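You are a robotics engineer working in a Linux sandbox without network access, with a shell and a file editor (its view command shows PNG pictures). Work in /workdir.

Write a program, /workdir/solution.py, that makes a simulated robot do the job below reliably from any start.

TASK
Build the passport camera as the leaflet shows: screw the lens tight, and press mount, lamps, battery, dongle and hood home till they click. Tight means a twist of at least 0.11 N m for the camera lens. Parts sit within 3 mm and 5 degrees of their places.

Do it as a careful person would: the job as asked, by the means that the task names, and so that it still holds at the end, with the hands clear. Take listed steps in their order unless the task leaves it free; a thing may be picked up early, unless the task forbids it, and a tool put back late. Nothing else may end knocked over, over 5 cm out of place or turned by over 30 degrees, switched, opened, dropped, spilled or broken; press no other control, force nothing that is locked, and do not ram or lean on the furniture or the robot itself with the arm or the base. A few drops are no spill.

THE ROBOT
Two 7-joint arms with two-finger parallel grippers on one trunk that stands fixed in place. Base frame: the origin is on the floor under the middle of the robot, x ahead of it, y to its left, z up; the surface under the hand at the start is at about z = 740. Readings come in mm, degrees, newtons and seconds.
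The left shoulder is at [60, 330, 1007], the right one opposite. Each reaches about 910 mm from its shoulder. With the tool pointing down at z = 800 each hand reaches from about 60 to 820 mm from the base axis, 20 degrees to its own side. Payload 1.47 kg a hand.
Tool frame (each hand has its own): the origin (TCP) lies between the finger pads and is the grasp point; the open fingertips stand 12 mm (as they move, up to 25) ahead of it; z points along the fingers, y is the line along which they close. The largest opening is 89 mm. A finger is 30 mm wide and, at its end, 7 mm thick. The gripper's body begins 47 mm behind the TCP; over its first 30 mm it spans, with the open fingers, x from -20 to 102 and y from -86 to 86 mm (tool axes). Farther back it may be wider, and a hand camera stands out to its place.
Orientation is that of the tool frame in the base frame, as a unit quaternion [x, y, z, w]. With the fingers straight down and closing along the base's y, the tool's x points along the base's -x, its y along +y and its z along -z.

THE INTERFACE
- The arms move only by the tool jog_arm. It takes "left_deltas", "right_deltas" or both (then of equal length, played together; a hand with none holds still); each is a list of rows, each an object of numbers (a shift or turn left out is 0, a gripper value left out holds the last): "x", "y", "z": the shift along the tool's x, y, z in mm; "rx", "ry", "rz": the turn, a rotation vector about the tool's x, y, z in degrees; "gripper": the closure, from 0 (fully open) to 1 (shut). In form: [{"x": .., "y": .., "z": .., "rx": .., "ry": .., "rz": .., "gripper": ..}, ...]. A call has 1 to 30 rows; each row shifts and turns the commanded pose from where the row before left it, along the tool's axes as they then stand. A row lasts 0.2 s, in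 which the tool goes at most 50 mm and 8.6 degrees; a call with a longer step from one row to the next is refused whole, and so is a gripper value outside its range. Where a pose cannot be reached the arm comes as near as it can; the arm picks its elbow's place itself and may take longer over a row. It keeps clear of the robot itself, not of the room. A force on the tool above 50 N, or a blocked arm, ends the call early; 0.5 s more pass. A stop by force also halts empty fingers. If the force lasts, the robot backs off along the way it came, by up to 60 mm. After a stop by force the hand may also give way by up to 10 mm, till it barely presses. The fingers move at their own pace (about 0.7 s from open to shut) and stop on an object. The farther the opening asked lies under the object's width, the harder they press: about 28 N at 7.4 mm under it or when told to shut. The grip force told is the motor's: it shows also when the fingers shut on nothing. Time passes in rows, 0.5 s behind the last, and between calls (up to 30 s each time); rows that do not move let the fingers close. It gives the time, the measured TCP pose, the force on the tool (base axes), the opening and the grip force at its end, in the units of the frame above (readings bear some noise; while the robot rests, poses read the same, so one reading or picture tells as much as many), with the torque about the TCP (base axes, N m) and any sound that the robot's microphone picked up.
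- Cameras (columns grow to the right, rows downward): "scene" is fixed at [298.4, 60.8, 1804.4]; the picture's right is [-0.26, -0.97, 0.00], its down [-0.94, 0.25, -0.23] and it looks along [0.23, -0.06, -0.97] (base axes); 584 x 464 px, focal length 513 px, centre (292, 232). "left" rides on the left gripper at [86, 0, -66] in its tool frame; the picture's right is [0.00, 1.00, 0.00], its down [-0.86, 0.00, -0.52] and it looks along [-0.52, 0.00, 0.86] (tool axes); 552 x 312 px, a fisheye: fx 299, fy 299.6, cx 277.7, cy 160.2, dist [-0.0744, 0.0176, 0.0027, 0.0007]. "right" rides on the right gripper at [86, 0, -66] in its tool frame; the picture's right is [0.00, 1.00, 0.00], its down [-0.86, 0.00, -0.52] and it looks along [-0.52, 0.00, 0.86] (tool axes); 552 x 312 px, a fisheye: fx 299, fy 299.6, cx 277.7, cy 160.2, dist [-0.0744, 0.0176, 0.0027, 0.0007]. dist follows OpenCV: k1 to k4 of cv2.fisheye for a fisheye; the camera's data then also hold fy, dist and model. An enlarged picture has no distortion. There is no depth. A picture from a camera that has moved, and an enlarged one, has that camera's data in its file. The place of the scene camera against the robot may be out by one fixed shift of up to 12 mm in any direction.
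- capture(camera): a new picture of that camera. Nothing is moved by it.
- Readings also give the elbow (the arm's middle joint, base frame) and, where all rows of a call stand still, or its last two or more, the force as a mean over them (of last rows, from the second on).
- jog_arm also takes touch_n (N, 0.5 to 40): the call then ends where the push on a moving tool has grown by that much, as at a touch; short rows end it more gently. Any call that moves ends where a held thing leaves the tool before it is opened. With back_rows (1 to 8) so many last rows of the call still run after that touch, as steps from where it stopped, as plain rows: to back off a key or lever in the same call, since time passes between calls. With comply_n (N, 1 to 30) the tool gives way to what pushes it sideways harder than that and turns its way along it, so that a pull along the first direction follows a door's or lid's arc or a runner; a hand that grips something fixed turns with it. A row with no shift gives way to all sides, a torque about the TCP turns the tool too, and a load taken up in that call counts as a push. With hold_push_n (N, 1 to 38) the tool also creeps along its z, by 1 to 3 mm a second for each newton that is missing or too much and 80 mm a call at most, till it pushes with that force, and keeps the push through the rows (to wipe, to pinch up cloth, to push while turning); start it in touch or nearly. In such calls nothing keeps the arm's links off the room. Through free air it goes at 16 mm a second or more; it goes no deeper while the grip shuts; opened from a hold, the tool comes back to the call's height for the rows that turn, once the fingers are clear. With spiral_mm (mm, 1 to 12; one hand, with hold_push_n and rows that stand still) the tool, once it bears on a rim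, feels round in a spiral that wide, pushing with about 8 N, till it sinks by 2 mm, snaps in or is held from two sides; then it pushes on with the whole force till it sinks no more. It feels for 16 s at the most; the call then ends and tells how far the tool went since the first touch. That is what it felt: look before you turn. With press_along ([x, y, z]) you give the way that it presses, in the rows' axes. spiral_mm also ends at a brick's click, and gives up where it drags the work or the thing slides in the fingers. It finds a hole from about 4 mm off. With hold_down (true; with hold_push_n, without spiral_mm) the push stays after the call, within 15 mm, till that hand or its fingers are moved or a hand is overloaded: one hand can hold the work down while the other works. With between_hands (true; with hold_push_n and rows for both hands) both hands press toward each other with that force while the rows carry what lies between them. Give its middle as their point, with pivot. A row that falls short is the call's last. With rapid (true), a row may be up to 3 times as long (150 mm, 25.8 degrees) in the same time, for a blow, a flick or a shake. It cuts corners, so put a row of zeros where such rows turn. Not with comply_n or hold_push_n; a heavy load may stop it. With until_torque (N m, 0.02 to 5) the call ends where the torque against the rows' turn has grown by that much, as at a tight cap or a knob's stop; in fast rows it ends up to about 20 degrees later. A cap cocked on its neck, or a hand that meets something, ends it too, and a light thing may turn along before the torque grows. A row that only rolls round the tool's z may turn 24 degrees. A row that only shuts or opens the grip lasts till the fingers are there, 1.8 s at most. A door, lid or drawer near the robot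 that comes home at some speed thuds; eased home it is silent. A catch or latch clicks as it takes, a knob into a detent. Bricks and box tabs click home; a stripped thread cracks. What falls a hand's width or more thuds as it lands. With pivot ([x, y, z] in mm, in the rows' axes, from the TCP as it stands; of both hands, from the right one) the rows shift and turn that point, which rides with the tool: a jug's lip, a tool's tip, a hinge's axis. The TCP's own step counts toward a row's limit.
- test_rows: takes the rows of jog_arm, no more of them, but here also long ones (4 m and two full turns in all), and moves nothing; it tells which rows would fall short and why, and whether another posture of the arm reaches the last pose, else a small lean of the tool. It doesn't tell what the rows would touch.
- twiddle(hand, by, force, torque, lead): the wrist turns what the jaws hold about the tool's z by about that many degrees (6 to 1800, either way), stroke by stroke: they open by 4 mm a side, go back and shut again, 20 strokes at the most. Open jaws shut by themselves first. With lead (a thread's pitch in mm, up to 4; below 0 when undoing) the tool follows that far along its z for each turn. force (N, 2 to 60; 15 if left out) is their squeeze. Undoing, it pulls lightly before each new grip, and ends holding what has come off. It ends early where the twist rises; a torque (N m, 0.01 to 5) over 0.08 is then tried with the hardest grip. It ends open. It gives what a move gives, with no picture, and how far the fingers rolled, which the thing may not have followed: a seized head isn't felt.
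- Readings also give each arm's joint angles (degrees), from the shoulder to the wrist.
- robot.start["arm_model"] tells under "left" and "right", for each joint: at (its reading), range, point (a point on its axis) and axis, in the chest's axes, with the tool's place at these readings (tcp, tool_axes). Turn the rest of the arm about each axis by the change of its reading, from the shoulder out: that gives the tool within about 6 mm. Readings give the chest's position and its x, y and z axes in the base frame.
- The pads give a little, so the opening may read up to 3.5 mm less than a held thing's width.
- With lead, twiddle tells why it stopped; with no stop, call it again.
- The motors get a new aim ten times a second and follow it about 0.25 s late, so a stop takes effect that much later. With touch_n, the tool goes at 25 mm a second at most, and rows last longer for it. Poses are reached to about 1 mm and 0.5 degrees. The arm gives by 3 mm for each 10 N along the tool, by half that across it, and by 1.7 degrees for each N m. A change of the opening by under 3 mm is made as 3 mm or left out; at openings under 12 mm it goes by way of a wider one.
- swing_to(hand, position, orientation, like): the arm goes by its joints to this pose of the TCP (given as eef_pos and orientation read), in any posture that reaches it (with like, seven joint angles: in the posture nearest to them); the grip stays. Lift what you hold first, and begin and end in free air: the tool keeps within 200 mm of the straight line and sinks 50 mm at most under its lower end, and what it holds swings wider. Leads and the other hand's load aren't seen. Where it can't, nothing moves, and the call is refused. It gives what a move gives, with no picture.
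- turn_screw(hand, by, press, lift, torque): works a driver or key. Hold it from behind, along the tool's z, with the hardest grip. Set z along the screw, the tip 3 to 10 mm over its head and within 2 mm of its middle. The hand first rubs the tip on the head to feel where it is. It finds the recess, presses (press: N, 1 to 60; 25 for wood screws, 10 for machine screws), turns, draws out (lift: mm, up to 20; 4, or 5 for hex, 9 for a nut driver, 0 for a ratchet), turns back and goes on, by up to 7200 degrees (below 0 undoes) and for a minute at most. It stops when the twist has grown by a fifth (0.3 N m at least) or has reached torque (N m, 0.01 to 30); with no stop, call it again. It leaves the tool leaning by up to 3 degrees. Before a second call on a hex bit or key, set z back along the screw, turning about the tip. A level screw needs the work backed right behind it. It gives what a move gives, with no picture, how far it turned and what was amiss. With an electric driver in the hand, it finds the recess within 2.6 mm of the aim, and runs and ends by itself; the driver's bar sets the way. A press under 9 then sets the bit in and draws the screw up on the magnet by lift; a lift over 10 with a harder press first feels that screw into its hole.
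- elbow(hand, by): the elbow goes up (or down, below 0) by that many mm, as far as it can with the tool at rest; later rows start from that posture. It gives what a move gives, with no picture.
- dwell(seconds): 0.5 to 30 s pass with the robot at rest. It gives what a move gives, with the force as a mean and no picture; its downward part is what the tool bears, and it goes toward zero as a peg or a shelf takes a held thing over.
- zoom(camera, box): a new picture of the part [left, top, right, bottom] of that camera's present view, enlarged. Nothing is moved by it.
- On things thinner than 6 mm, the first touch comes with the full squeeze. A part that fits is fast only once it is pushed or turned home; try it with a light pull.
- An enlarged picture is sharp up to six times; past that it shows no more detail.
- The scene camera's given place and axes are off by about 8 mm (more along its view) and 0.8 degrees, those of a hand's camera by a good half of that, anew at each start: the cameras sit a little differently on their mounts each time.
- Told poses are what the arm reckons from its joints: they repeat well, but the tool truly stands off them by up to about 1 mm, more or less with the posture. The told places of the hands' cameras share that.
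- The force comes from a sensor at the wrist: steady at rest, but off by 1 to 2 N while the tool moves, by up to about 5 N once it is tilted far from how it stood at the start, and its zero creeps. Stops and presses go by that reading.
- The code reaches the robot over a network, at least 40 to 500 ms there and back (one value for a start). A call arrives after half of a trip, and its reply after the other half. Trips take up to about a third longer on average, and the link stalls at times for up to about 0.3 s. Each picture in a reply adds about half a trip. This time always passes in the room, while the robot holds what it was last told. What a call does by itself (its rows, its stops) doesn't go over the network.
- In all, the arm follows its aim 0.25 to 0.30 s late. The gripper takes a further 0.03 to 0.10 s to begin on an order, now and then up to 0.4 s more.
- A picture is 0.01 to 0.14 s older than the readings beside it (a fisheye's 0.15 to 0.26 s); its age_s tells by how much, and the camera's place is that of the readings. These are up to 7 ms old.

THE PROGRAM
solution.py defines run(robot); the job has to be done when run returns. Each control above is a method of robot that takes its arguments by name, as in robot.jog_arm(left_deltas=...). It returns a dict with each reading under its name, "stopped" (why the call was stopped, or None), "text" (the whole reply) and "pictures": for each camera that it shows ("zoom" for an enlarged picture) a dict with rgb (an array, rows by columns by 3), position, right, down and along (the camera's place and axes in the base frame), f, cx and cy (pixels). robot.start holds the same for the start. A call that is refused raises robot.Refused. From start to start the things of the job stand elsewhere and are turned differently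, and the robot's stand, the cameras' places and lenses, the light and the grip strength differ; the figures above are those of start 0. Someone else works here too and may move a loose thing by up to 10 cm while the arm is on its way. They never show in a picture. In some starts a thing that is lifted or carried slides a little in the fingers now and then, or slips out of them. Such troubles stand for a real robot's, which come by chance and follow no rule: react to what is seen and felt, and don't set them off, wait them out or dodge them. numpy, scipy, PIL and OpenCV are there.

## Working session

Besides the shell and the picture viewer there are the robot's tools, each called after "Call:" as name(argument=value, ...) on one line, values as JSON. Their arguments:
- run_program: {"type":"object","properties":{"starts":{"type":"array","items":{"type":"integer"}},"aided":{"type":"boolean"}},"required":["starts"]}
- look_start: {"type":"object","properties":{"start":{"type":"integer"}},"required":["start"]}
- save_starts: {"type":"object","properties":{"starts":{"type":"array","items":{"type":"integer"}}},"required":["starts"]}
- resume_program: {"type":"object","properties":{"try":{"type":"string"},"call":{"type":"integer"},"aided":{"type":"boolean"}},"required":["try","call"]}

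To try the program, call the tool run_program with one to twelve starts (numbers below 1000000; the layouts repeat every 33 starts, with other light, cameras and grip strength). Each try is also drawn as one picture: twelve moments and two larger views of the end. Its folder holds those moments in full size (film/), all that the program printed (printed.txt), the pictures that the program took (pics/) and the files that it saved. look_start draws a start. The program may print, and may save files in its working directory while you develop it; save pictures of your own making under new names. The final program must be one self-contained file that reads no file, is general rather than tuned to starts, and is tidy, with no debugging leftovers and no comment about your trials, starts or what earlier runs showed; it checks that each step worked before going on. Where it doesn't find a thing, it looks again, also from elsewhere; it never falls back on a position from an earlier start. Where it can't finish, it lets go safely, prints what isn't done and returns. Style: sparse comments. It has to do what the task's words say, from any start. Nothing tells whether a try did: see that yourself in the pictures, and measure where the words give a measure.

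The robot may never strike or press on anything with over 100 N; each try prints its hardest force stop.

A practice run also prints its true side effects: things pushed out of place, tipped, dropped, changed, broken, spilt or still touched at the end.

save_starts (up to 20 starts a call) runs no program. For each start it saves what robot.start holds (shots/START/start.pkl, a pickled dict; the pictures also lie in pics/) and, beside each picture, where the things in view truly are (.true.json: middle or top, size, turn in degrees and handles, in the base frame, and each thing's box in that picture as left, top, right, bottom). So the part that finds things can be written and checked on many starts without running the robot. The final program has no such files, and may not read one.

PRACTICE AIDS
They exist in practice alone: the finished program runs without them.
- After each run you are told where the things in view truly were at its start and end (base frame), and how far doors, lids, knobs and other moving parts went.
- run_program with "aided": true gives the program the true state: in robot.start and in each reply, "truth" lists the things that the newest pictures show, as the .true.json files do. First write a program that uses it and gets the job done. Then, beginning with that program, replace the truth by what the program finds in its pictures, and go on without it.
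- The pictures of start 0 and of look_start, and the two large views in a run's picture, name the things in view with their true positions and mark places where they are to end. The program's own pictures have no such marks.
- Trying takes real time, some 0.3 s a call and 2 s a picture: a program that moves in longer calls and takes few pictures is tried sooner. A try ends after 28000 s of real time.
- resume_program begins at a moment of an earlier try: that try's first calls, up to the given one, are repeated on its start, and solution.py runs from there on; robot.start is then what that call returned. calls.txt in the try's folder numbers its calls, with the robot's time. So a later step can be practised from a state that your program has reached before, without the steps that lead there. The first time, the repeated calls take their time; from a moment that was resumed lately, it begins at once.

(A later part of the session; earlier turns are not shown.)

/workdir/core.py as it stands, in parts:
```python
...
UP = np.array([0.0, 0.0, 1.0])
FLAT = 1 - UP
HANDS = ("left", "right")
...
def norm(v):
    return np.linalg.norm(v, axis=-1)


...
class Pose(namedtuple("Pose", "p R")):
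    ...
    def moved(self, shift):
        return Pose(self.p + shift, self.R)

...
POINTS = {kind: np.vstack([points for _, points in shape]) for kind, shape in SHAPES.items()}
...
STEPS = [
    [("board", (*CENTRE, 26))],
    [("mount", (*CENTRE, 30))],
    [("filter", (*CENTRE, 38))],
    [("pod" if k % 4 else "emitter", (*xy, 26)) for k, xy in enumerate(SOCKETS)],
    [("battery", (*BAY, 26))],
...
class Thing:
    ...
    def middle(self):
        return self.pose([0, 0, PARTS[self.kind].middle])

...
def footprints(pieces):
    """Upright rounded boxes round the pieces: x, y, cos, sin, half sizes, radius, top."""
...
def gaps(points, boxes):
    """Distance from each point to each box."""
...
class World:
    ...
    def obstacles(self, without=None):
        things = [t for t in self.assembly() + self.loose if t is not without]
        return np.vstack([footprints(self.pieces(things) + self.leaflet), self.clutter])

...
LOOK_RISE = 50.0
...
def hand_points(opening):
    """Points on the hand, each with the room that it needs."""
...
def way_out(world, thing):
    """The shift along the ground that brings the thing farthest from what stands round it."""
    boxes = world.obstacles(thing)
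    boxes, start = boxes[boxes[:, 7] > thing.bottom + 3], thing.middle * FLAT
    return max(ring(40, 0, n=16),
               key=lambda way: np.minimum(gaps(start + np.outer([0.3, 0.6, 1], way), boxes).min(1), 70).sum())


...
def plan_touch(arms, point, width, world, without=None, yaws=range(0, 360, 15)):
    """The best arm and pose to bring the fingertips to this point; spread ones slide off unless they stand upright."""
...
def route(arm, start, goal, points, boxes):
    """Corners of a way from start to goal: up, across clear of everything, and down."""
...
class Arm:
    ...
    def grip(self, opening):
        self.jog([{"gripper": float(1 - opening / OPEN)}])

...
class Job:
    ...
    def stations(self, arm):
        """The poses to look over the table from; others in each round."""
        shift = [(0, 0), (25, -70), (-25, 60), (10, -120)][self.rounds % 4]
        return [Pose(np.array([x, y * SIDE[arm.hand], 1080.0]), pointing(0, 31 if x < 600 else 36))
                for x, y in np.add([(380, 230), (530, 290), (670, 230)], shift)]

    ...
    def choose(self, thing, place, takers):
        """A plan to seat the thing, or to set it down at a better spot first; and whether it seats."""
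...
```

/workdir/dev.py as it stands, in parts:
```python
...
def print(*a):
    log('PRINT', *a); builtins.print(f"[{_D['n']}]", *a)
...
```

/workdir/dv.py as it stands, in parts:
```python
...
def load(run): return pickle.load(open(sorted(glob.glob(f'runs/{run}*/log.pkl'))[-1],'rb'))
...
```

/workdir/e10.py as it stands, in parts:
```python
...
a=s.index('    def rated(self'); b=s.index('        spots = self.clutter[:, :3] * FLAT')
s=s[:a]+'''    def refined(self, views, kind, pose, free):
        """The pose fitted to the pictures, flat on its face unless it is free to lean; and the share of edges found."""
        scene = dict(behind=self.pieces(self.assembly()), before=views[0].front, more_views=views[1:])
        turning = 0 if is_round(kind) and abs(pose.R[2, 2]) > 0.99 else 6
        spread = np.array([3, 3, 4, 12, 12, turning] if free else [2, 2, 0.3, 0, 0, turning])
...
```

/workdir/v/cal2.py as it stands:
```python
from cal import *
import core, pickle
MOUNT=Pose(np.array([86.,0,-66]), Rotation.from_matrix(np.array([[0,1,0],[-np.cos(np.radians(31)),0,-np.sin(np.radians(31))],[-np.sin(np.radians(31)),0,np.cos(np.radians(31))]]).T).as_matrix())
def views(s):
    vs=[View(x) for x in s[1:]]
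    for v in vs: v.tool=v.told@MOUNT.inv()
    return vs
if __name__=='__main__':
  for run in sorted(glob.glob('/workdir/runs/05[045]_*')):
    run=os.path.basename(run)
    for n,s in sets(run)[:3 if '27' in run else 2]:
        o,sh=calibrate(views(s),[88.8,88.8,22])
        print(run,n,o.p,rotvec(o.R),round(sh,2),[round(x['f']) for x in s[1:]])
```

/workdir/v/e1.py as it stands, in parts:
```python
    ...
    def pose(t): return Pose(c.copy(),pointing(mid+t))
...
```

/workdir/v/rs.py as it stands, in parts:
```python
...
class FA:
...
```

```bash
cd /workdir; cat v/rs.py v/mkworlds.py dev.py mkres.py build.sh seg.sh lg.sh res.py
```

```text
from cal2 import *
class FA:
    def __init__(s,hand): s.hand=hand; s.shoulder=np.array([60.,330*SIDE[hand],1007]); s.failed=[]; s.width=OPEN
    def reluctance(s,pose): return 0
def surveys(run):
    S=sets(run); off={('left' if 'left' in n else 'right'):calibrate(views(s),[88.8,88.8,22])[0] for n,s in S[:2]}
    fs=[f for f in sorted(glob.glob(f'/workdir/runs/{run}/pics/*.png'),key=lambda f:int(os.path.basename(f).split('_')[0]))[3:] if 'zoom' not in f][2:]
    gain={}; out=[]
    for i in range(0,len(fs)-5,6):
        vs=[]
        for h,g in (('left',fs[i:i+3]),('right',fs[i+3:i+6])):
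            own=[]
            for f in g:
                assert h in f
                v=View(shot(f),off[h]); v.tool=v.told@MOUNT.inv(); v.front=[(l,v.tool(p)) for l,p in finger_shape(OPEN)]; v.name=os.path.basename(f); own.append(v)
            gain.setdefault(h,white_balance(own))
            for v in own: v.balance(gain[h])
            vs+=own
        out.append(vs)
    return out
if __name__=='__main__':
    SV=surveys('056_start27'); w=World(); w.update(SV[0]); ims=[]
    print(len(SV),w.housing.p)
    w.seated=[s for st in STEPS[:4] for s in st if norm(w.housing(s[1])[:2]-[535,-47])>20]
    for vs in SV[3:]:
        w.update(vs); L=w.leaflet[0][1]
        print(vs[0].name,[(t.kind,t.middle[:2].round(),round(t.score,2)) for t in w.loose if t.kind=='pod'],'leaflet corners',L[[0,4,8,12],:2].round().tolist())
        print('    ',[(v.name[:5],t.middle[:2].round().tolist(),round(float(t.score),2)) for v in vs for t in w.sightings(v,'pod')])
    for v in SV[-1][3:]+SV[-2][3:]:
        im=v.shot['rgb'].copy(); m=v.paint(w.leaflet,tuple(v.size))>0
        c,_=cv2.findContours(np.uint8(m),cv2.RETR_EXTERNAL,cv2.CHAIN_APPROX_NONE); cv2.drawContours(im,c,-1,(255,0,255),1); ims.append(im)
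    Image.fromarray(np.vstack([np.hstack(ims[:3]),np.hstack(ims[3:])])).save('s27.png')
# worlds (first survey) of every layout that has pictures
from rs import *
import pickle,re
W={}
for d in sorted(glob.glob('/workdir/runs/0[1-5]*_start*'),reverse=True):
    run=os.path.basename(d); n=int(run.split('start')[1])%33
    if n in W or int(run[:3])<18 or 30<=int(run[:3])<50 or 50<int(run[:3])<54: continue
    try:
        S=sets(run); off={('left' if 'left' in k else 'right'):calibrate(views(s),[88.8,88.8,22])[0] for k,s in S[:2]}
        fs=[f for f in sorted(glob.glob(d+'/pics/*.png'),key=lambda f:int(os.path.basename(f).split('_')[0]))[3:] if 'zoom' not in f][2:8]
        vs=[]
        for h,g in (('left',fs[:3]),('right',fs[3:])):
            own=[]
            for f in g:
                assert h in f
                v=View(shot(f),off[h]); v.tool=v.told@MOUNT.inv(); v.front=[(l,v.tool(p)) for l,p in finger_shape(OPEN)]; own.append(v)
            g=white_balance(own)
            for v in own: v.balance(g)
            vs+=own
        w=World(); w.update(vs); W[n]=w
        L=w.leaflet[0][1]; print(n,run,len(w.loose),L[[4,8],:2].round().tolist(),'far',max((round(t.middle[0]),t.kind) for t in w.loose),flush=True)
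    except Exception as e: print(run,'skip',repr(e)[:60])
pickle.dump(W,open('worlds.pkl','wb')); print(sorted(W))


# ================================================================ DEV ONLY
import sys, pickle, time, traceback, base64, zlib, builtins
np.set_printoptions(precision=1, suppress=True, linewidth=200)
_LOG = open('log.txt', 'w')
_REC = open('recs.pkl', 'wb')
_D = dict(n=0, t=0, truth=[], recs=[], states={}, depth=0, views=[], job=None)
RESUME = None
_KIND = {'camera housing': 'housing', 'sensor board': 'board', 'lens filter': 'filter', 'lens mount': 'mount', 'camera lens': 'lens', 'lens hood': 'hood', 'iris emitter': 'emitter', 'flash pod': 'pod', 'camera battery': 'battery', 'signing dongle': 'dongle'}
def log(*a): builtins.print(' ' * _D['depth'], *a, file=_LOG, flush=True)
def print(*a):
    log('PRINT', *a); builtins.print(f"[{_D['n']}]", *a)
_BLANK = np.zeros((2, 2, 3), np.uint8)
def enc(o):
    if isinstance(o, Pose): return ('#Pose', o.p, o.R)
    if isinstance(o, Thing): return ('#Thing', enc(o.__dict__))
    if isinstance(o, World): return ('#World', enc(o.__dict__))
    if isinstance(o, View): return ('#View', enc({k: v for k, v in o.__dict__.items() if k not in ('rgb', 'classes')}))
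    if isinstance(o, Arm):
        d = enc({k: v for k, v in o.__dict__.items() if k != 'robot'})
        if d['wide']: d['wide'][1]['shot'] = dict(d['wide'][1]['shot'], rgb=_BLANK)
        return ('#Arm', d)
    if isinstance(o, Job): return ('#Job', enc({k: v for k, v in o.__dict__.items() if k != 'robot'}))
    if isinstance(o, dict): return {k: enc(v) for k, v in o.items()}
    if isinstance(o, (list, tuple)) and not hasattr(o, '_fields'): return type(o)(enc(v) for v in o)
    if hasattr(o, '_fields'): return None
    return o.copy() if isinstance(o, np.ndarray) and o.size < 1000 else o
def dec(o):
    if isinstance(o, tuple) and o and isinstance(o[0], str) and o[0][:1] == '#':
        if o[0] == '#Pose': return Pose(o[1], o[2])
        x = object.__new__(globals()[o[0][1:]]); x.__dict__.update(dec(o[1]))
        if o[0] == '#View':
            x.balance(getattr(x, 'gain', 1))
        if o[0] == '#World':
            x.__dict__.setdefault('letdowns', []); x.leaflet = [('paper', p) for _, p in x.leaflet]
        return x
    if isinstance(o, dict): return {k: dec(v) for k, v in o.items()}
    if isinstance(o, (list, tuple)): return type(o)(dec(v) for v in o)
    return o
def fmt(o):
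    if isinstance(o, Pose):
        y, p = yaw_pitch(o.R)
        return f"<{o.p[0]:.1f},{o.p[1]:.1f},{o.p[2]:.1f} " + (f"y{wrap(y):.0f} p{p:.0f}>" if o.R[2, 2] < -0.3 else f"yaw{bearing(o.R[:,0]):.1f} z{o.R[2,2]:.3f}>")
    if isinstance(o, Thing): return f"{o.kind}{fmt(o.pose)}"
    if isinstance(o, Arm): return o.hand[0].upper()
    if isinstance(o, Plan): return f"Plan({o.cost:.1f} {o.arm.hand[0]} {fmt(o.grip)} w{o.width} o{o.opening:.0f} -> {fmt(o.goal)})"
    if isinstance(o, (View, Job, World)): return ''
    if isinstance(o, (float, np.floating)): return f"{o:.2f}"
    if isinstance(o, (list, tuple)): return '(' + ' '.join(fmt(v) for v in o[:6]) + ')'
    return str(o).replace('\n', ' ')[:70]
def true_near(kind, p):
    c = [t for t in _D['truth'] if _KIND.get(t['name']) == kind]
    if not c: return ''
    t = min(c, key=lambda t: norm(np.array(t['centre']) - p))
    return f"TRUE {t['centre']} yaw{t['yaw']} tilt{t['tilt']} z{t['foot_top_z']}"
_call = Arm.call
def call(self, name, **k):
    _D['n'] += 1
    rows = k.get(self.hand + '_deltas')
    d = f"{len(rows)}r" + ''.join(f" g{(1 - r['gripper']) * OPEN:.0f}" for r in rows if 'gripper' in r) if rows else ''
    d += ''.join(f" {a}={fmt(b)}" for a, b in k.items() if 'deltas' not in a and a not in ('hand', 'like', 'press_along', 'orientation', 'camera'))
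    orig = getattr(self.robot, name); got = []
    class R:
        Refused = self.robot.Refused
    def f(**kk):
        got.append(orig(**kk)); return got[0]
    rb = self.robot; r = R(); setattr(r, name, f); self.robot = r
    try:
        return _call(self, name, **k)
    finally:
        self.robot = rb
        if got:
            r = got[0]; _D['t'] = r.get('time_s', _D['t']); _D['last'] = r
            if r.get('truth'):
                for t in r['truth']:
                    old = [o for o in _D['truth'] if o['name'] == t['name']]
                    if len(old) < sum(o['name'] == t['name'] for o in r['truth']) or (t['name'] in ('flash pod', 'iris emitter') and _D.get('names') != [o['name'] for o in r['truth']]): continue
                    o = min(old, key=lambda o: norm(np.subtract(o['centre'], t['centre'])))
                    dd = norm(np.subtract(o['centre'], t['centre']))
                    if (self.held is None or t['name'] == 'camera housing' or dd > 9) and (dd > 5 or t['name'] == 'camera housing' and dd > 1.8 or abs(t['tilt'] - o['tilt']) > 8) and not (self.held and norm(t['centre'] - (self.pose @ self.held.pose)(POINTS[self.held.kind].mean(0))) < 14):
                        log(f"!! MOVED {t['name']} {o['centre']} yaw{o['yaw']} -> {t['centre']} yaw{t['yaw']} tilt{t['tilt']}")
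                _D['truth'] = r['truth']; _D['names'] = [o['name'] for o in r['truth']]
            h = self.hand
            s = ''
            if h + '_eef_pos' in r:
                s = f"{fmt(self.pose)} w{self.width} F{r[h + '_ft_force']}"
                if name in ('swing_to', 'twiddle') or abs(self.joints[[2, 4]]).max() > 60 or abs(self.joints[6]) > 140: s += f" J{np.round(self.joints).astype(int)}"
            known = ('time_s', 'left_', 'right_', 'chest', 'truth', 'left joints', 'right joints')
            extra = ' | '.join(l.strip() for l in r.get('text', '').split('\n') if l.strip() and not l.strip().startswith(known)) if name not in ('zoom', 'capture') else ''
            extra = extra.replace("the force on the tool changed by as much as was asked; the commanded pose now lies on the row's line, as far along as the tool got", 'TOUCH')
            extra = re.sub(r'stops so far[^|]*\|?|; the commanded pose is now the measured one|stopped in row |\((left|right) hand\)', '', extra)
            log(f"#{_D['n']} {_D['t']:.0f}s {h[0].upper()} {name} {d} => {s} {extra[:330]}")
        else: log(f"#{_D['n']} {name} {d} REFUSED")
Arm.call = call
_look = Arm.look
def look(self, *a, **k):
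    v = _look(self, *a, **k); v.hand = self.hand; v.n = _D['n']; v.offset = self.offset; v.owner = self.hand; v.width = self.width; _D['views'].append(v); return v
Arm.look = look
def trace(owner, name, after=None, record=False, quiet=False):
    f = getattr(owner, name, None) if owner else globals().get(name)
    if f is None: return
    def g(*a, **k):
        if not quiet: log(f"{name}({' '.join(fmt(x) for x in a)})")
        rec = None
        if record:
            job = _D['job']; rec = dict(name=name, n=_D['n'], args=enc(a[1:]), job=enc(job) if job else None, truth=_D['truth']); nv = len(_D['views'])
        _D['depth'] += 1; t0 = time.process_time(); out = None
        try:
            out = f(*a, **k)
            if out is not None or after: log(f"{name + ' ' if quiet else ''}-> {fmt(out)} {after(out, *a) if after else ''}" + (f" cpu{time.process_time() - t0:.1f}" if time.process_time() - t0 > 1.5 else ''))
            return out
        except Setback as e:
            log(f"SETBACK in {name}: {e}"); raise
        except Exception:
            log(traceback.format_exc()); raise
        finally:
            _D['depth'] -= 1
            if rec:
                rec.update(views=enc(_D['views'][nv:]), out=enc(out), after=enc(_D['job']), truth_after=_D['truth']); pickle.dump(rec, _REC); _REC.flush(); del _D['views'][nv:]
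    setattr(owner, name, g) if owner else globals().__setitem__(name, g)
def _survey(out, job, *a):
    w = job.world
    return f"housing {fmt(w.housing)} loose " + ' '.join(f"{t.kind[:3]}({t.middle[0]:.0f},{t.middle[1]:.0f}):{t.score:.2f}" for t in w.loose) + f" clutter {len(w.clutter)}"
trace(Job, 'survey', _survey, True)
trace(Job, 'examine', lambda o, j, arm, t, *a: fmt(t) + true_near(t.kind, t.pose.p), True)
trace(Job, 'sight', lambda o, j, arm, *a: f"hold {fmt(arm.held.pose)} at {fmt(arm.pose @ arm.held.pose)} {true_near(arm.held.kind, arm.pose.p)} housing {fmt(j.world.housing)} {true_near('housing', 0)}", True)
trace(Job, 'press', None, True)
trace(Job, 'screw', None, True)
trace(Arm, 'enclosed')
trace(Job, 'choose', quiet=True)
for n in ('drag', 'draw_near', 'take', 'set_down', 'put_aside', 'insert', 'empty_hands', 'park', 'prepare'): trace(Job, n)
trace(Arm, 'calibrate', lambda o, a: f"{fmt(a.offset.p)} {rotvec(a.offset.R)}")
_fp = fit_pose
def fit_pose(view, kind, pose, *a, **k):
    out = _fp(view, kind, pose, *a, **k)
    if _D.get('live') and sys._getframe(1).f_code.co_name != 'refined': log(f"fit {kind} moved {out[0].p - pose.p} turn {rotvec(out[0].R @ pose.R.T)} share {out[1]:.2f}")
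    return out
_install = Job.install
def install(self):
    _D['states'][_D['n']] = enc(self); pickle.dump(dict(states=_D['states']), open('log.pkl', 'wb'))
    kind, place = self.pending or max(self.remaining()[0], key=lambda item: self.world.housing(item[1])[0])
    log(f"==== INSTALL {kind} {np.round(place)} after call {_D['n']}")
    _install(self)
    log(f"==== DONE {kind}", true_near(kind, self.world.housing(place)), 'want', self.world.housing(place), true_near('housing', 0))
Job.install = install
_init = Job.__init__
def init(self, robot):
    _D['job'] = self; _D['live'] = True
    if RESUME:
        n, st = pickle.loads(zlib.decompress(base64.b64decode(RESUME)))
        self.__dict__.update(dec(st).__dict__); _D['n'] = n; self.robot = robot
        self.sounds = Counter(self.sounds)
        for a in self.arms: a.robot = robot; a.sounds = self.sounds
        def once(): del self.survey, self.empty_hands
        self.survey = once; self.empty_hands = lambda: None
    else: _init(self, robot)
Job.__init__ = init
_enc = enc
def enc(o):
    if isinstance(o, Job): return ('#Job', _enc({k: v for k, v in o.__dict__.items() if k != 'robot' and not callable(v)}))
    return _enc(o)
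_run = run
def run(robot):
    try: _run(robot)
    except BaseException:
        log(traceback.format_exc()); builtins.print(traceback.format_exc()[-250:])
    finally:
        import resource; log('maxrss', resource.getrusage(0).ru_maxrss // 1024)
        builtins.print('calls', _D['n'], 'time', _D['t'])
# mkres.py RUNDIR CALL : builds solution.py that resumes from the state saved after that call
import sys,pickle,zlib,base64,os,glob
d=sorted(glob.glob(f'runs/{sys.argv[1]}*'))[0]
S=pickle.load(open(d+'/log.pkl','rb'))['states'];n=int(sys.argv[2]);st=S[n]
for a in st[1]['arms']:
    w=a[1]['wide'][1];w['shot']=dict(w['shot'],rgb=w['shot']['rgb']*0)
open('v/res.py','w').write(f"RESUME = {base64.b64encode(zlib.compress(pickle.dumps((n,st)))).decode()!r}\n")
os.system('./build.sh dev.py v/res.py '+' '.join(sys.argv[3:]));print(d,n,os.path.getsize('solution.py'))
#!/bin/bash
# build.sh [dev file]: concatenates src/p*.py (+ optional dev tail)
cat src/p[0-9]*.py > core.py
if [ -n "$1" ]; then cat core.py "$@" > solution.py; else cp core.py solution.py; fi
#!/bin/bash
# seg.sh RUN FROMCALL TOCALL [width]
awk -v a=$2 -v b=$3 '{if (match($0,/#[0-9]+ /)) n=substr($0,RSTART+1,RLENGTH-2)+0} n>=a && n<=b' runs/$1/log.txt | grep -v "capture\|zoom\|fit housing\|g89 =>\|park(\|prepare\|empty_h\|survey()" | sed 's/  */ /g; s/jog_arm //; s/hold_push_n/P/; s/touch_n/T/' | cut -c1-${4:-170}
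#!/bin/bash
# lg.sh RUN : digest of logs
for d in runs/$1*; do echo "## $d $(tail -1 $d/printed.txt | cut -c1-80)"; grep -n "PRINT\|!!\|Traceback\|Error\|REFUSED\|left the tool\|thud\|crack\|above 50\|blocked\|set_down(\|spiral_mm" $d/log.txt | sed 's/  */ /g' | cut -c1-${2:-190} | head -${3:-25}; done
import sys,glob,re
for d in sorted(sum([glob.glob(f'runs/{a}*') for a in sys.argv[1:]],[])):
    print('##',d)
    for l in open(d+'/log.txt'):
        l=re.sub(' +',' ',l.strip())
        if l.startswith('!! MOVED'): last=l
        if l.startswith('!! DROPPED'): print('  DROP',last[9:].split(' [')[0],last.split('->')[1]) if 'last' in dir() else 0; last='!! MOVED same [->'
        elif l.startswith('PRINT') and 'DROP' not in l or 'Traceback' in l or 'REFUSED' in l or 'above 50' in l or l.startswith('drag('): print('   ',l[:120])
```

```bash
cd /workdir; ls runs | tail -12; ./seg.sh 057_start32 345 470 200 | head -90
```

```text
054_start24
055_start25
055_start26
055_start27
055_start28
055_start29
056_start27
056_start30
056_start31
056_start32
057_start27
057_start32
 #345 726s R 5r P=5 => <704.1,-45.2,817.8 y15 p7> w0.0 F[0.2, 0.1, 5.5] 
 #346 728s R 5r P=10 => <704.1,-45.2,817.8 y15 p7> w0.0 F[-1.7, 0.0, 11.1] 
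 #347 730s R 5r P=18 => <703.9,-45.3,817.8 y15 p8> w0.0 F[-2.6, -0.5, 19.4] 
 #348 732s R 5r P=24 => <703.2,-44.9,817.3 y15 p8> w0.0 F[-1.2, 0.2, 24.5] 
 #349 733s R 5r P=28 => <703.7,-45.3,813.4 y15 p8> w0.0 F[1.0, 1.1, 26.6] heard: snap
 #350 735s R 5r P=2 => <704.1,-45.1,813.4 y15 p7> w0.0 F[1.2, 1.7, 4.0] 
 #351 737s R 5r => <702.9,-46.7,835.4 y15 p7> w0.0 F[-0.3, 0.4, -0.5] 
 -> 0 
 ==== DONE battery TRUE [693.0, -49.0, 777.0] yaw97.0 tilt0 z[766.0, 788.0] want [692.8 -48.7 766. ] TRUE [653.0, 35.0, 760.0] yaw-83.0 tilt0 z[740.0, 781.0]
 ==== INSTALL dongle [ 88. -45. 26.] after call 351
 take( dongle<891.2,-337.2,746.0 yaw-150.0 z0.000> (88.00 -45.00 26))
 choose -> (None False) 
 #352 738s R 2r => <702.7,-46.1,850.9 y15 p7> w0.0 F[-0.3, 0.3, 0.0] 
 #353 743s R 21r g40 => <875.4,-310.5,839.0 y-0 p30> w39.9 F[-0.4, 0.5, -0.3] 
 examine( R dongle<891.2,-337.2,746.0 yaw-150.0 z0.000>)
 -> False dongle<893.6,-336.2,746.0 yaw-142.3 z0.000>TRUE [879.0, -319.0, 746.0] yaw-143.0 tilt90 z[740.0, 752.0] cpu1.6
 choose -> (None False) 
 choose -> (None False) 
 drag( dongle<893.6,-336.2,746.0 yaw-142.3 z0.000>)
 #355 748s R 9r g0 => <870.6,-311.0,795.4 y-0 p38> w0.0 F[-0.2, 0.4, -0.3] 
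 #356 751s R 16r T=4.00 => <870.8,-311.1,779.9 y-0 p38> w0.0 F[-0.4, 0.3, 0.7] 12 : TOUCH
 !! MOVED signing dongle [879.0, -319.0, 746.0] yaw-143.0 -> [919.0, -319.0, 746.0] yaw-143.0 tilt90
 #357 754s R 12r P=4 => <910.8,-311.3,779.9 y-0 p38> w0.0 F[0.1, 0.5, 5.1] 
 #358 756s R 5r => <909.9,-311.5,809.2 y-0 p38> w0.0 F[-0.3, 0.3, -0.1] 
 SETBACK in take: there was no room to take the dongle
 PRINT Looking again: there was no room to take the dongle
 #359 758s R 5r => <909.8,-311.4,834.9 y-0 p38> w0.0 F[-0.4, 0.4, -0.1] 
 #367 775s R 28r => <519.6,-281.0,999.3 y-0 p-0> w0.0 F[-0.5, 0.4, -0.3] 
 #368 776s R swing_to position=(520.00 -280.00 1000.00) => <520.0,-280.1,1000.3 y-0 p0> w0.0 F[-0.4, 0.6, -0.2] J[ 2 -2 4 114 0 68 6] 
 -> None housing <655.5,33.8,740.0 yaw-83.2 z1.000> loose hoo(682,418):1.03 len(606,454):0.76 don(910,-309):0.58 clutter 151 cpu3.4
 ==== INSTALL dongle [ 88. -45. 26.] after call 375
 take( dongle<926.4,-337.0,749.3 yaw120.0 z0.000> (88.00 -45.00 26))
 choose -> (None False) 
 #376 796s R 27r g40 => <907.2,-309.1,841.8 y0 p38> w39.5 F[-0.5, 0.6, 0.1] 
 examine( R dongle<926.4,-337.0,749.3 yaw120.0 z0.000>)
 -> False dongle<931.5,-336.9,745.9 yaw-142.4 z-0.000>TRUE [918.0, -319.0, 746.0] yaw-143.0 tilt90 z[740.0, 752.0] cpu1.6
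 choose -> (None False) 
 choose -> (None False) 
 drag( dongle<931.5,-336.9,745.9 yaw-142.4 z-0.000>)
 #378 800s R 6r g0 => <908.8,-311.4,795.5 y0 p38> w0.0 F[-0.3, 0.2, 0.0] 
 #379 803s R 16r T=4.00 => <909.8,-311.6,779.9 y0 p38> w0.0 F[-0.3, 0.3, 0.8] 12 : TOUCH
 !! MOVED signing dongle [919.0, -319.0, 746.0] yaw-143.0 -> [925.0, -319.0, 746.0] yaw-143.0 tilt90
 #380 804s R 12r P=4 => <915.8,-311.8,779.8 y0 p38> w0.0 F[-1.3, 0.7, 4.2] right hand out of reach, approached as far as the arm can: row 3 (row 3: the arm is stretched; short by 2.0 mm and 0.0 degree
 #381 806s R 5r => <916.6,-311.6,811.2 y0 p38> w0.0 F[-0.3, 0.3, -0.2] 
 SETBACK in take: there was no room to take the dongle
 PRINT Looking again: there was no room to take the dongle
 #382 808s R 5r => <916.3,-311.7,836.0 y0 p38> w0.0 F[-0.5, 0.4, -0.1] 
 #390 824s L 25r => <330.4,530.4,960.1 y30 p-0> w88.9 F[1.3, 0.6, 1.0] 
 #391 830s R 28r => <520.1,-280.1,1000.0 y-0 p0> w0.0 F[-0.5, 0.5, 0.1] 
 #392 831s R swing_to position=(520.00 -280.00 1000.00) => <519.9,-280.0,1000.1 y-0 p0> w0.0 F[-0.3, 0.3, 0.1] J[ 7 -2 0 114 0 68 7] 
 -> None housing <653.7,35.5,740.0 yaw-83.0 z1.000> loose hoo(681,415):1.06 len(605,455):0.48 don(917,-308):0.41 clutter 169 cpu3.5
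 ==== INSTALL dongle [ 88. -45. 26.] after call 399
 take( dongle<932.8,-336.0,749.3 yaw120.0 z0.000> (88.00 -45.00 26))
 choose -> (None False) 
 SETBACK in take: the dongle is out of reach
 PRINT Looking again: the dongle is out of reach
 #400 850s R 25r => <329.7,-530.3,959.1 y-30 p0> w88.9 F[-0.2, 0.4, 0.0] 
 #408 867s L 22r => <330.4,530.1,960.4 y30 p0> w88.9 F[0.9, 0.3, 1.1] 
 -> None housing <653.3,36.5,740.0 yaw-83.1 z1.000> loose hoo(682,416):0.99 len(604,454):0.56 don(917,-309):0.56 clutter 143 cpu3.5
 ==== INSTALL dongle [ 88. -45. 26.] after call 415
 take( dongle<932.8,-336.5,749.3 yaw120.0 z0.000> (88.00 -45.00 26))
 choose -> (None False) 
 SETBACK in take: the dongle is out of reach
 PRINT Looking again: the dongle is out of reach
 #416 886s R 22r => <329.3,-529.6,959.2 y-30 p-0> w88.9 F[-0.4, 0.3, 0.1] 
 #424 904s L 24r => <330.3,530.3,959.5 y30 p0> w88.9 F[1.1, 0.4, 1.1] 
 -> None housing <652.6,36.3,740.0 yaw-83.0 z1.000> loose hoo(682,416):1.18 len(605,453):0.58 don(917,-309):0.50 clutter 153 cpu3.3
 ==== INSTALL dongle [ 88. -45. 26.] after call 431
 take( dongle<933.2,-336.5,749.3 yaw120.0 z0.000> (88.00 -45.00 26))
 choose -> (None False) 
 SETBACK in take: the dongle is out of reach
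 PRINT Looking again: the dongle is out of reach
 #432 924s R 24r => <330.1,-530.0,959.9 y-30 p-0> w88.9 F[-0.4, 0.4, 0.0] 
 -> None housing <654.9,34.2,740.0 yaw-82.9 z1.000> loose hoo(682,417):1.02 len(604,453):0.79 don(917,-310):0.57 clutter 146 cpu3.1
 ==== INSTALL dongle [ 88. -45. 26.] after call 446
 take( dongle<932.9,-338.0,749.3 yaw120.0 z0.000> (88.00 -45.00 26))
 choose -> (None False) 
 SETBACK in take: the dongle is out of reach
 PRINT Looking again: the dongle is out of reach
 #454 964s L 25r => <329.7,530.1,960.8 y30 p0> w88.9 F[0.6, 0.7, 1.5] 
 -> None housing <653.4,35.3,740.0 yaw-82.9 z1.000> loose hoo(683,416):1.12 len(605,452):0.55 don(919,-309):0.39 clutter 163 cpu3.2
 ==== INSTALL dongle [ 88. -45. 26.] after call 461
 take( dongle<935.3,-336.9,746.0 yaw-150.0 z0.000> (88.00 -45.00 26))
 choose -> (None False) 
 SETBACK in take: the dongle is out of reach
 PRINT Looking again: the dongle is out of reach
 #462 983s R 25r => <330.0,-529.5,958.9 y-30 p-0> w88.9 F[-0.4, 0.4, -0.1] 
 PRINT Not done: fit the dongle, fit the lens, fit the hood
 maxrss 233
```

```bash
cd /workdir; cat runs/056_start27/printed.txt | cut -c1-250 | head -40; echo; cat runs/056_start32/printed.txt | cut -c1-250 | head -30; ls runs/056_start27
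```

```text
Looking again: the fingers missed the pod
Looking again: the pod is not where it was
Looking again: the pod is out of reach
Looking again: the fingers met something over the pod
Looking again: the pod is not where it was
Looking again: the pod is not where it was
Looking again: the pod is out of reach
Looking again: the pod is not where it was
Looking again: the pod is not where it was
Looking again: the pod is not where it was
Not done: fit the pod, fit the battery, fit the dongle, fit the lens, fit the hood

Looking again: there was no room to take the dongle
Looking again: there was no room to take the dongle
Looking again: the dongle is out of reach
Looking again: the dongle is out of reach
Looking again: the dongle is out of reach
Looking again: the dongle is out of reach
Looking again: the dongle is out of reach
Not done: fit the dongle, fit the lens, fit the hood
calls.txt
film
film.png
pics
printed.txt
solution.py
```

```bash
cd /workdir; python res.py 057_; grep -n "MOVED signing\|MOVED flash" runs/057_start32/log.txt | head; grep -m1 "loose" runs/057_start32/log.txt | cut -c1-500;  grep -m1 "loose" runs/057_start27/log.txt | cut -c1-500; tail -3 runs/057_start27/printed.txt; grep -n "!! MOVED" runs/057_start27/log.txt | cut -c1-200 | head -20
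```

```text
## runs/057_start27
    PRINT Looking again: the fingers met something over the mount
    PRINT The camera is built.
## runs/057_start32
    PRINT Looking again: the mount is not where it was
    drag( dongle<893.6,-336.2,746.0 yaw-142.3 z0.000>)
    PRINT Looking again: there was no room to take the dongle
    drag( dongle<931.5,-336.9,745.9 yaw-142.4 z-0.000>)
    PRINT Looking again: there was no room to take the dongle
    PRINT Looking again: the dongle is out of reach
    PRINT Looking again: the dongle is out of reach
    PRINT Looking again: the dongle is out of reach
    PRINT Looking again: the dongle is out of reach
    PRINT Looking again: the dongle is out of reach
    PRINT Not done: fit the dongle, fit the lens, fit the hood
615:   !! MOVED signing dongle [879.0, -319.0, 746.0] yaw-143.0 -> [919.0, -319.0, 746.0] yaw-143.0 tilt90
663:   !! MOVED signing dongle [919.0, -319.0, 746.0] yaw-143.0 -> [925.0, -319.0, 746.0] yaw-143.0 tilt90
  -> None housing <654.9,35.3,740.0 yaw-83.1 z1.000> loose hoo(682,417):1.04 emi(504,-145):1.01 mou(598,319):0.93 boa(620,215):0.89 bat(475,12):0.87 emi(595,-454):0.77 pod(542,-295):1.20 pod(718,-129):1.16 pod(582,-157):1.12 pod(762,-276):1.11 pod(749,-393):1.10 len(605,454):0.59 fil(725,253):0.52 don(874,-309):0.48 pod(770,-317):0.86 clutter 108 cpu4.0
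  -> None housing <597.7,-72.2,740.0 yaw-83.6 z1.000> loose hoo(714,104):1.16 don(574,-345):1.13 emi(609,-265):1.09 emi(740,-309):1.02 bat(726,-252):0.88 boa(564,117):0.82 pod(516,-279):1.20 pod(644,-344):1.19 pod(535,-397):1.17 len(496,193):0.62 mou(814,319):0.60 fil(639,109):0.52 pod(597,-453):0.93 pod(818,-397):0.92 pod(415,-457):0.81 clutter 1874 cpu4.3
[67] Looking again: the fingers met something over the mount
[485] The camera is built.
calls 485 time 1111.6
103:   !! MOVED lens mount [813.0, 322.0, 747.0] yaw-151.0 -> [766.0, 345.0, 747.0] yaw-153.0 tilt0
```

```bash
cd /workdir/v; cat > far.py <<'E'
from rs import *
import pickle
W=pickle.load(open('worlds.pkl','rb'))
for n in sorted(W):
    w=W[n]; L=w.leaflet[0][1]
    arms=[FA(h) for h in HANDS]
    d=sorted([(round(min(norm((t.middle-a.shoulder)[:2]) for a in arms)),t.kind[:3],t.middle[:2].round().astype(int).tolist()) for t in w.loose],reverse=True)[:3]
    print(n,w.housing.p[:2].round(),'leaf',L[[4,8],:2].round().astype(int).tolist(),d)
E
python far.py
```

```text
0 [618.  22.] leaf [[745, 124], [776, -314]] [(743, 'mou', [802, 282]), (724, 'fil', [764, 161]), (650, 'bat', [685, -154])]
1 [637.  17.] leaf [[760, 227], [775, -201]] [(774, 'bat', [830, -257]), (675, 'don', [735, -344]), (635, 'mou', [695, 299])]
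2 [596. -91.] leaf [[780, 128], [780, -308]] [(795, 'len', [851, 250]), (777, 'pod', [834, -406]), (738, 'pod', [783, -473])]
3 [664. 129.] leaf [[836, 471], [828, 24]] [(850, 'pod', [873, -81]), (767, 'pod', [814, -190]), (750, 'hoo', [773, 562])]
4 [473. 135.] leaf [[782, 332], [774, -92]] [(825, 'hoo', [883, 398]), (730, 'pod', [749, -89]), (713, 'pod', [694, -5])]
5 [531.  21.] leaf [[826, 180], [826, -260]] [(846, 'bat', [905, -302]), (822, 'hoo', [878, 249]), (755, 'emi', [764, -57])]
6 [686. -40.] leaf [[835, 183], [828, -253]] [(776, 'hoo', [834, 274]), (768, 'emi', [793, -99]), (736, 'pod', [785, -203])]
7 [700. -18.] leaf [[829, 177], [837, -259]] [(709, 'len', [763, 236]), (693, 'mou', [753, 329]), (689, 'emi', [724, -514])]
8 [435.  29.] leaf [[758, 270], [780, -157]] [(751, 'don', [810, -299]), (700, 'bat', [706, 60]), (666, 'pod', [654, -29])]
9 [662. -21.] leaf [[778, 228], [786, -204]] [(771, 'len', [830, 363]), (769, 'don', [824, -243]), (579, 'boa', [629, 223])]
10 [474.  64.] leaf [[785, 280], [777, -156]] [(752, 'bat', [808, -256]), (717, 'pod', [756, 157]), (710, 'pod', [743, -139])]
11 [670.  93.] leaf [[778, 328], [778, -104]] [(737, 'pod', [779, -169]), (682, 'len', [723, 491]), (676, 'pod', [736, -308])]
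12 [690. -14.] leaf [[827, 180], [834, -255]] [(754, 'pod', [795, -164]), (740, 'pod', [795, -419]), (722, 'mou', [759, 150])]
13 [654. 141.] leaf [[784, 332], [776, -104]] [(785, 'hoo', [836, 444]), (769, 'pod', [822, -222]), (718, 'emi', [736, -86])]
14 [595.  75.] leaf [[735, 385], [727, -47]] [(829, 'pod', [866, -137]), (763, 'emi', [820, -270]), (692, 'len', [740, 461])]
15 [576.  82.] leaf [[826, 317], [834, -115]] [(769, 'emi', [820, -213]), (757, 'pod', [754, -29]), (681, 'don', [738, -259])]
16 [636. -89.] leaf [[782, 128], [782, -312]] [(749, 'pod', [807, -378]), (720, 'hoo', [774, 238]), (696, 'pod', [742, -195])]
17 [625.  93.] leaf [[834, 276], [834, -160]] [(866, 'bat', [921, -233]), (770, 'pod', [807, -142]), (754, 'len', [813, 380])]
18 [703.  93.] leaf [[816, 353], [831, -87]] [(869, 'hoo', [922, 442]), (810, 'pod', [843, -124]), (718, 'pod', [738, -93])]
19 [649. 152.] leaf [[784, 332], [776, -108]] [(807, 'pod', [847, -153]), (788, 'hoo', [842, 425]), (726, 'don', [764, -152])]
20 [615. 148.] leaf [[778, 324], [770, -115]] [(837, 'len', [892, 423]), (701, 'pod', [716, -81]), (698, 'pod', [755, -266])]
21 [648.   4.] leaf [[764, 198], [786, -229]] [(745, 'emi', [805, -334]), (716, 'pod', [774, -384]), (661, 'fil', [714, 231])]
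22 [552.  36.] leaf [[828, 229], [836, -207]] [(791, 'pod', [782, 6]), (786, 'fil', [846, 342]), (748, 'pod', [791, -171])]
23 [633. 109.] leaf [[786, 312], [786, -124]] [(747, 'pod', [750, 45]), (721, 'don', [749, 118]), (712, 'emi', [757, -183])]
24 [660.  15.] leaf [[774, 219], [789, -212]] [(757, 'pod', [816, -350]), (737, 'hoo', [795, 282]), (677, 'pod', [725, -202])]
25 [662. -34.] leaf [[784, 224], [776, -212]] [(730, 'emi', [787, -259]), (659, 'pod', [708, -209]), (653, 'fil', [685, 141])]
26 [ 649. -113.] leaf [[776, 224], [784, -204]] [(693, 'bat', [751, -385]), (637, 'len', [677, 171]), (621, 'emi', [628, 80])]
27 [598. -72.] leaf [[784, 112], [784, -324]] [(761, 'pod', [818, -398]), (753, 'mou', [813, 320]), (691, 'hoo', [713, 105])]
28 [606. 118.] leaf [[780, 328], [780, -100]] [(831, 'don', [872, -150]), (759, 'emi', [744, 1]), (703, 'pod', [705, -50])]
29 [671.  61.] leaf [[771, 251], [786, -181]] [(798, 'mou', [843, 487]), (761, 'fil', [806, 485]), (631, 'pod', [681, 216])]
30 [623.  63.] leaf [[776, 228], [776, -208]] [(826, 'mou', [877, 453]), (704, 'pod', [735, -129]), (683, 'fil', [742, 371])]
31 [519. -38.] leaf [[786, 172], [786, -260]] [(731, 'emi', [721, 18]), (706, 'hoo', [765, 366]), (701, 'don', [733, -135])]
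32 [654.  35.] leaf [[782, 220], [782, -212]] [(814, 'don', [874, -308]), (710, 'pod', [769, -317]), (704, 'pod', [762, -276])]
```

```bash
cd /workdir; ./build.sh; cd v; cat > mc.py <<'E'
# Monte Carlo: displaced part -> can the planner get it?
from rs import *
import pickle,sys,time
from copy import deepcopy
W=pickle.load(open('worlds.pkl','rb'))
def job(w):
    j=object.__new__(Job); j.world=w; j.arms=[FA(h) for h in HANDS]; return j
ORDER=[k for st in STEPS for k,_ in st]
def case(n,rng):
    w=deepcopy(W[n]); t=w.loose[rng.integers(len(w.loose))]
    si=[i for i,st in enumerate(STEPS) if any(k==t.kind for k,_ in st)][0]
    w.seated=[s for st in STEPS[:si] for s in st]; done={k for k,_ in w.seated}
    w.loose=[u for u in w.loose if u.kind not in done]
    w.clutter=w.clutter[:0]
    place=[p for k,p in STEPS[si] if k==t.kind]; place=place[rng.integers(len(place))]
    p0=t.pose
    if t.kind=='board': return None
    for _ in range(50):
        a=rng.uniform(0,2*np.pi); d=rng.uniform(30,100)
        t.pose=p0.moved(d*np.array([np.cos(a),np.sin(a),0]))
        if gaps(t.pose(POINTS[t.kind])*FLAT,w.obstacles(t)).min()>2: return w,t,place
def attempt(w,t,place):
    j=job(w); hist=''
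    for k in range(4):
        plan,seats=j.choose(t,place,j.arms)
        if plan:
            try: route(plan.arm,j.stations(plan.arm)[1],plan.grip.moved(LOOK_RISE*UP),hand_points(round(plan.opening)),w.obstacles())
            except Shortfall: return hist+'R'
            return hist+('S' if seats else 'V')
        r=DRAG(j,t)
        if r: return hist+r
        hist+='d'
    return hist+'X'
def DRAG(j,t):
    w=j.world
    if 'plan_look' in globals():
        if not plan_look(j.arms,t,w): return 'L'
        plan=plan_drag(j.arms,t,w)
        if not plan: return 'T'
        t.pose=plan.goal; return
    if not plan_touch(j.arms,t.middle+15*UP,40,w,t): return 'L'
    top=np.append(t.middle[:2],t.pose(POINTS[t.kind])[:,2].max())
    if not plan_touch(j.arms,top,0,w,t): return 'T'
    t.pose=t.pose.moved(way_out(w,t))
if __name__=='__main__':
    res=Counter(); t0=time.time(); bad=[]
    for seed in range(int(sys.argv[1]),int(sys.argv[2])):
        c=case(seed%33,np.random.default_rng(seed))
        if not c: continue
        w,t,place=c; m=t.middle.round(); r=attempt(w,t,place); res[r]+=1
        if r[-1] not in 'SV':
            L=w.leaflet[0][1]; print(seed,seed%33,t.kind,m[:2],r,'leaf gap',gaps(m[None]*FLAT,footprints(w.leaflet)).min().round(),'dist',min(norm((m-a.shoulder)[:2]) for a in job(w).arms).round(),flush=True)
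    print(res,time.time()-t0)
E
(timeout 560 python mc.py 0 500 > mc_a.txt &) ; timeout 560 python mc.py 500 1000 > mc_b.txt; sleep 20; cat mc_a.txt mc_b.txt
```

```text
Traceback (most recent call last):
  File "/workdir/v/mc.py", line 50, in <module>
    w,t,place=c; m=t.middle.round(); r=attempt(w,t,place); res[r]+=1
                                       ~~~~~~~^^^^^^^^^^^
  File "/workdir/v/mc.py", line 27, in attempt
    try: route(plan.arm,j.stations(plan.arm)[1],plan.grip.moved(LOOK_RISE*UP),hand_points(round(plan.opening)),w.obstacles())
                        ~~~~~~~~~~^^^^^^^^^^
  File "/workdir/core.py", line 1437, in stations
    shift = [(0, 0), (25, -70), (-25, 60), (10, -120)][self.rounds % 4]
                                                       ^^^^^^^^^^^
AttributeError: 'Job' object has no attribute 'rounds'
Traceback (most recent call last):
  File "/workdir/v/mc.py", line 50, in <module>
    w,t,place=c; m=t.middle.round(); r=attempt(w,t,place); res[r]+=1
                                       ~~~~~~~^^^^^^^^^^^
  File "/workdir/v/mc.py", line 27, in attempt
    try: route(plan.arm,j.stations(plan.arm)[1],plan.grip.moved(LOOK_RISE*UP),hand_points(round(plan.opening)),w.obstacles())
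                        ~~~~~~~~~~^^^^^^^^^^
  File "/workdir/core.py", line 1437, in stations
    shift = [(0, 0), (25, -70), (-25, 60), (10, -120)][self.rounds % 4]
                                                       ^^^^^^^^^^^
AttributeError: 'Job' object has no attribute 'rounds'
```

View /workdir/runs/056_start27/film.png

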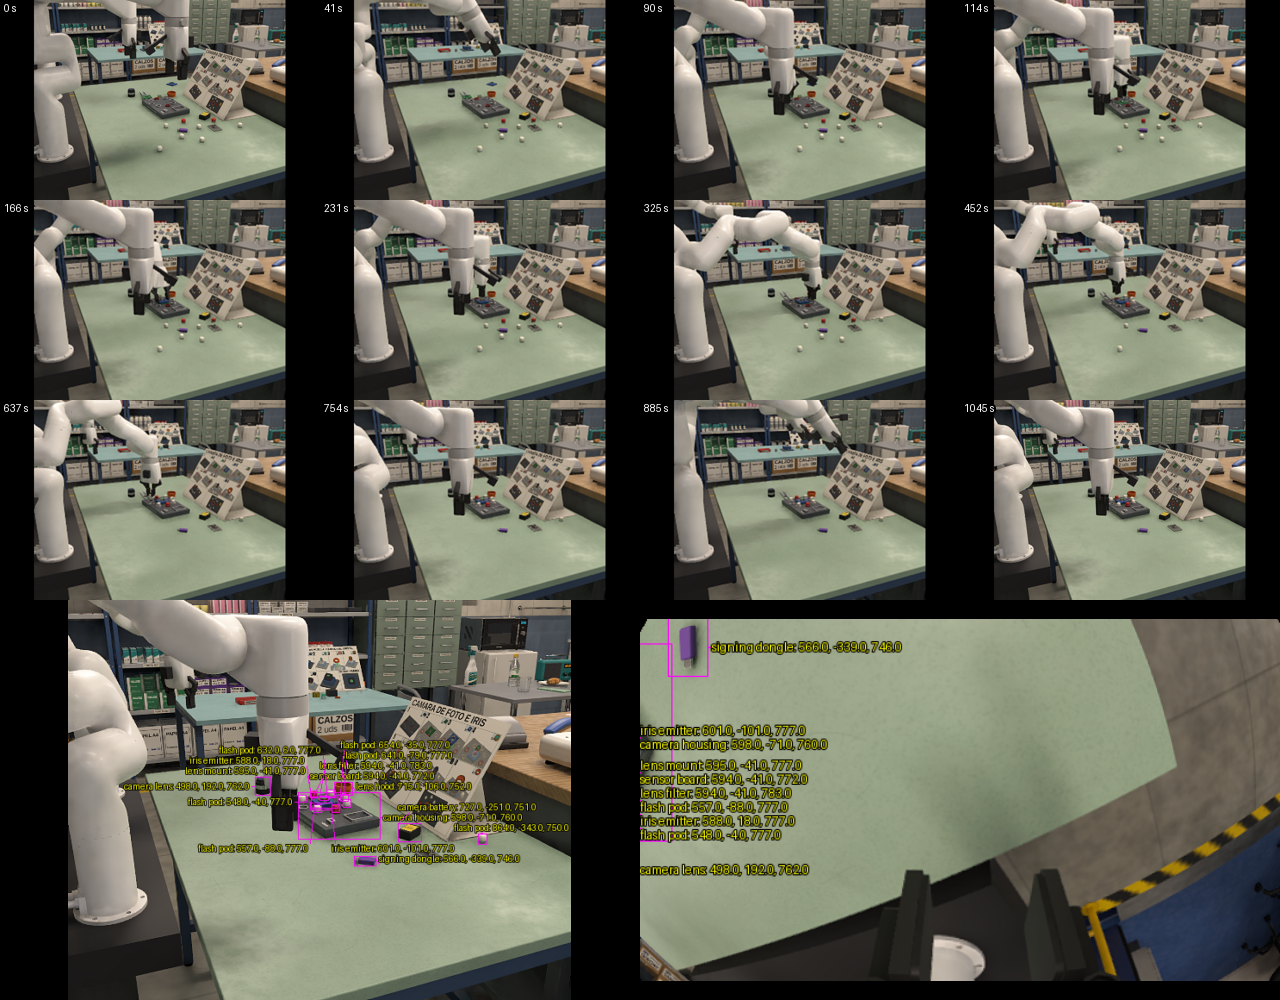

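```bash
cd /workdir/v; sed -i 's/j.world=w;/j.world=w; j.rounds=0;/' mc.py
(timeout 540 python mc.py 0 400 > mc_a.txt 2>&1 &) ; timeout 540 python mc.py 400 800 > mc_b.txt; sleep 20; cat mc_a.txt mc_b.txt
```

```text
99 0 filter [836. 148.] L leaf gap 17.0 dist 797.0
165 0 pod [ 431. -263.] R leaf gap 340.0 dist 377.0
179 14 pod [ 957. -173.] L leaf gap 133.0 dist 911.0
249 18 hood [1017.  432.] L leaf gap 76.0 dist 962.0
356 26 hood [430. 235.] R leaf gap 346.0 dist 382.0
509 14 pod [ 936. -162.] L leaf gap 116.0 dist 892.0
527 32 dongle [ 821. -299.] dddL leaf gap 87.0 dist 762.0
550 22 filter [928. 289.] L leaf gap 59.0 dist 869.0
576 15 dongle [ 799. -333.] dddL leaf gap 220.0 dist 739.0
611 17 battery [ 939. -282.] L leaf gap 122.0 dist 880.0
657 30 emitter [ 357. -294.] R leaf gap 428.0 dist 299.0
663 3 pod [935. -26.] L leaf gap 48.0 dist 926.0
698 5 battery [ 949. -334.] L leaf gap 74.0 dist 889.0
Counter({'S': 333, 'V': 25, 'L': 5, 'dddL': 2, 'R': 1, 'dS': 1}) 111.08908438682556
```

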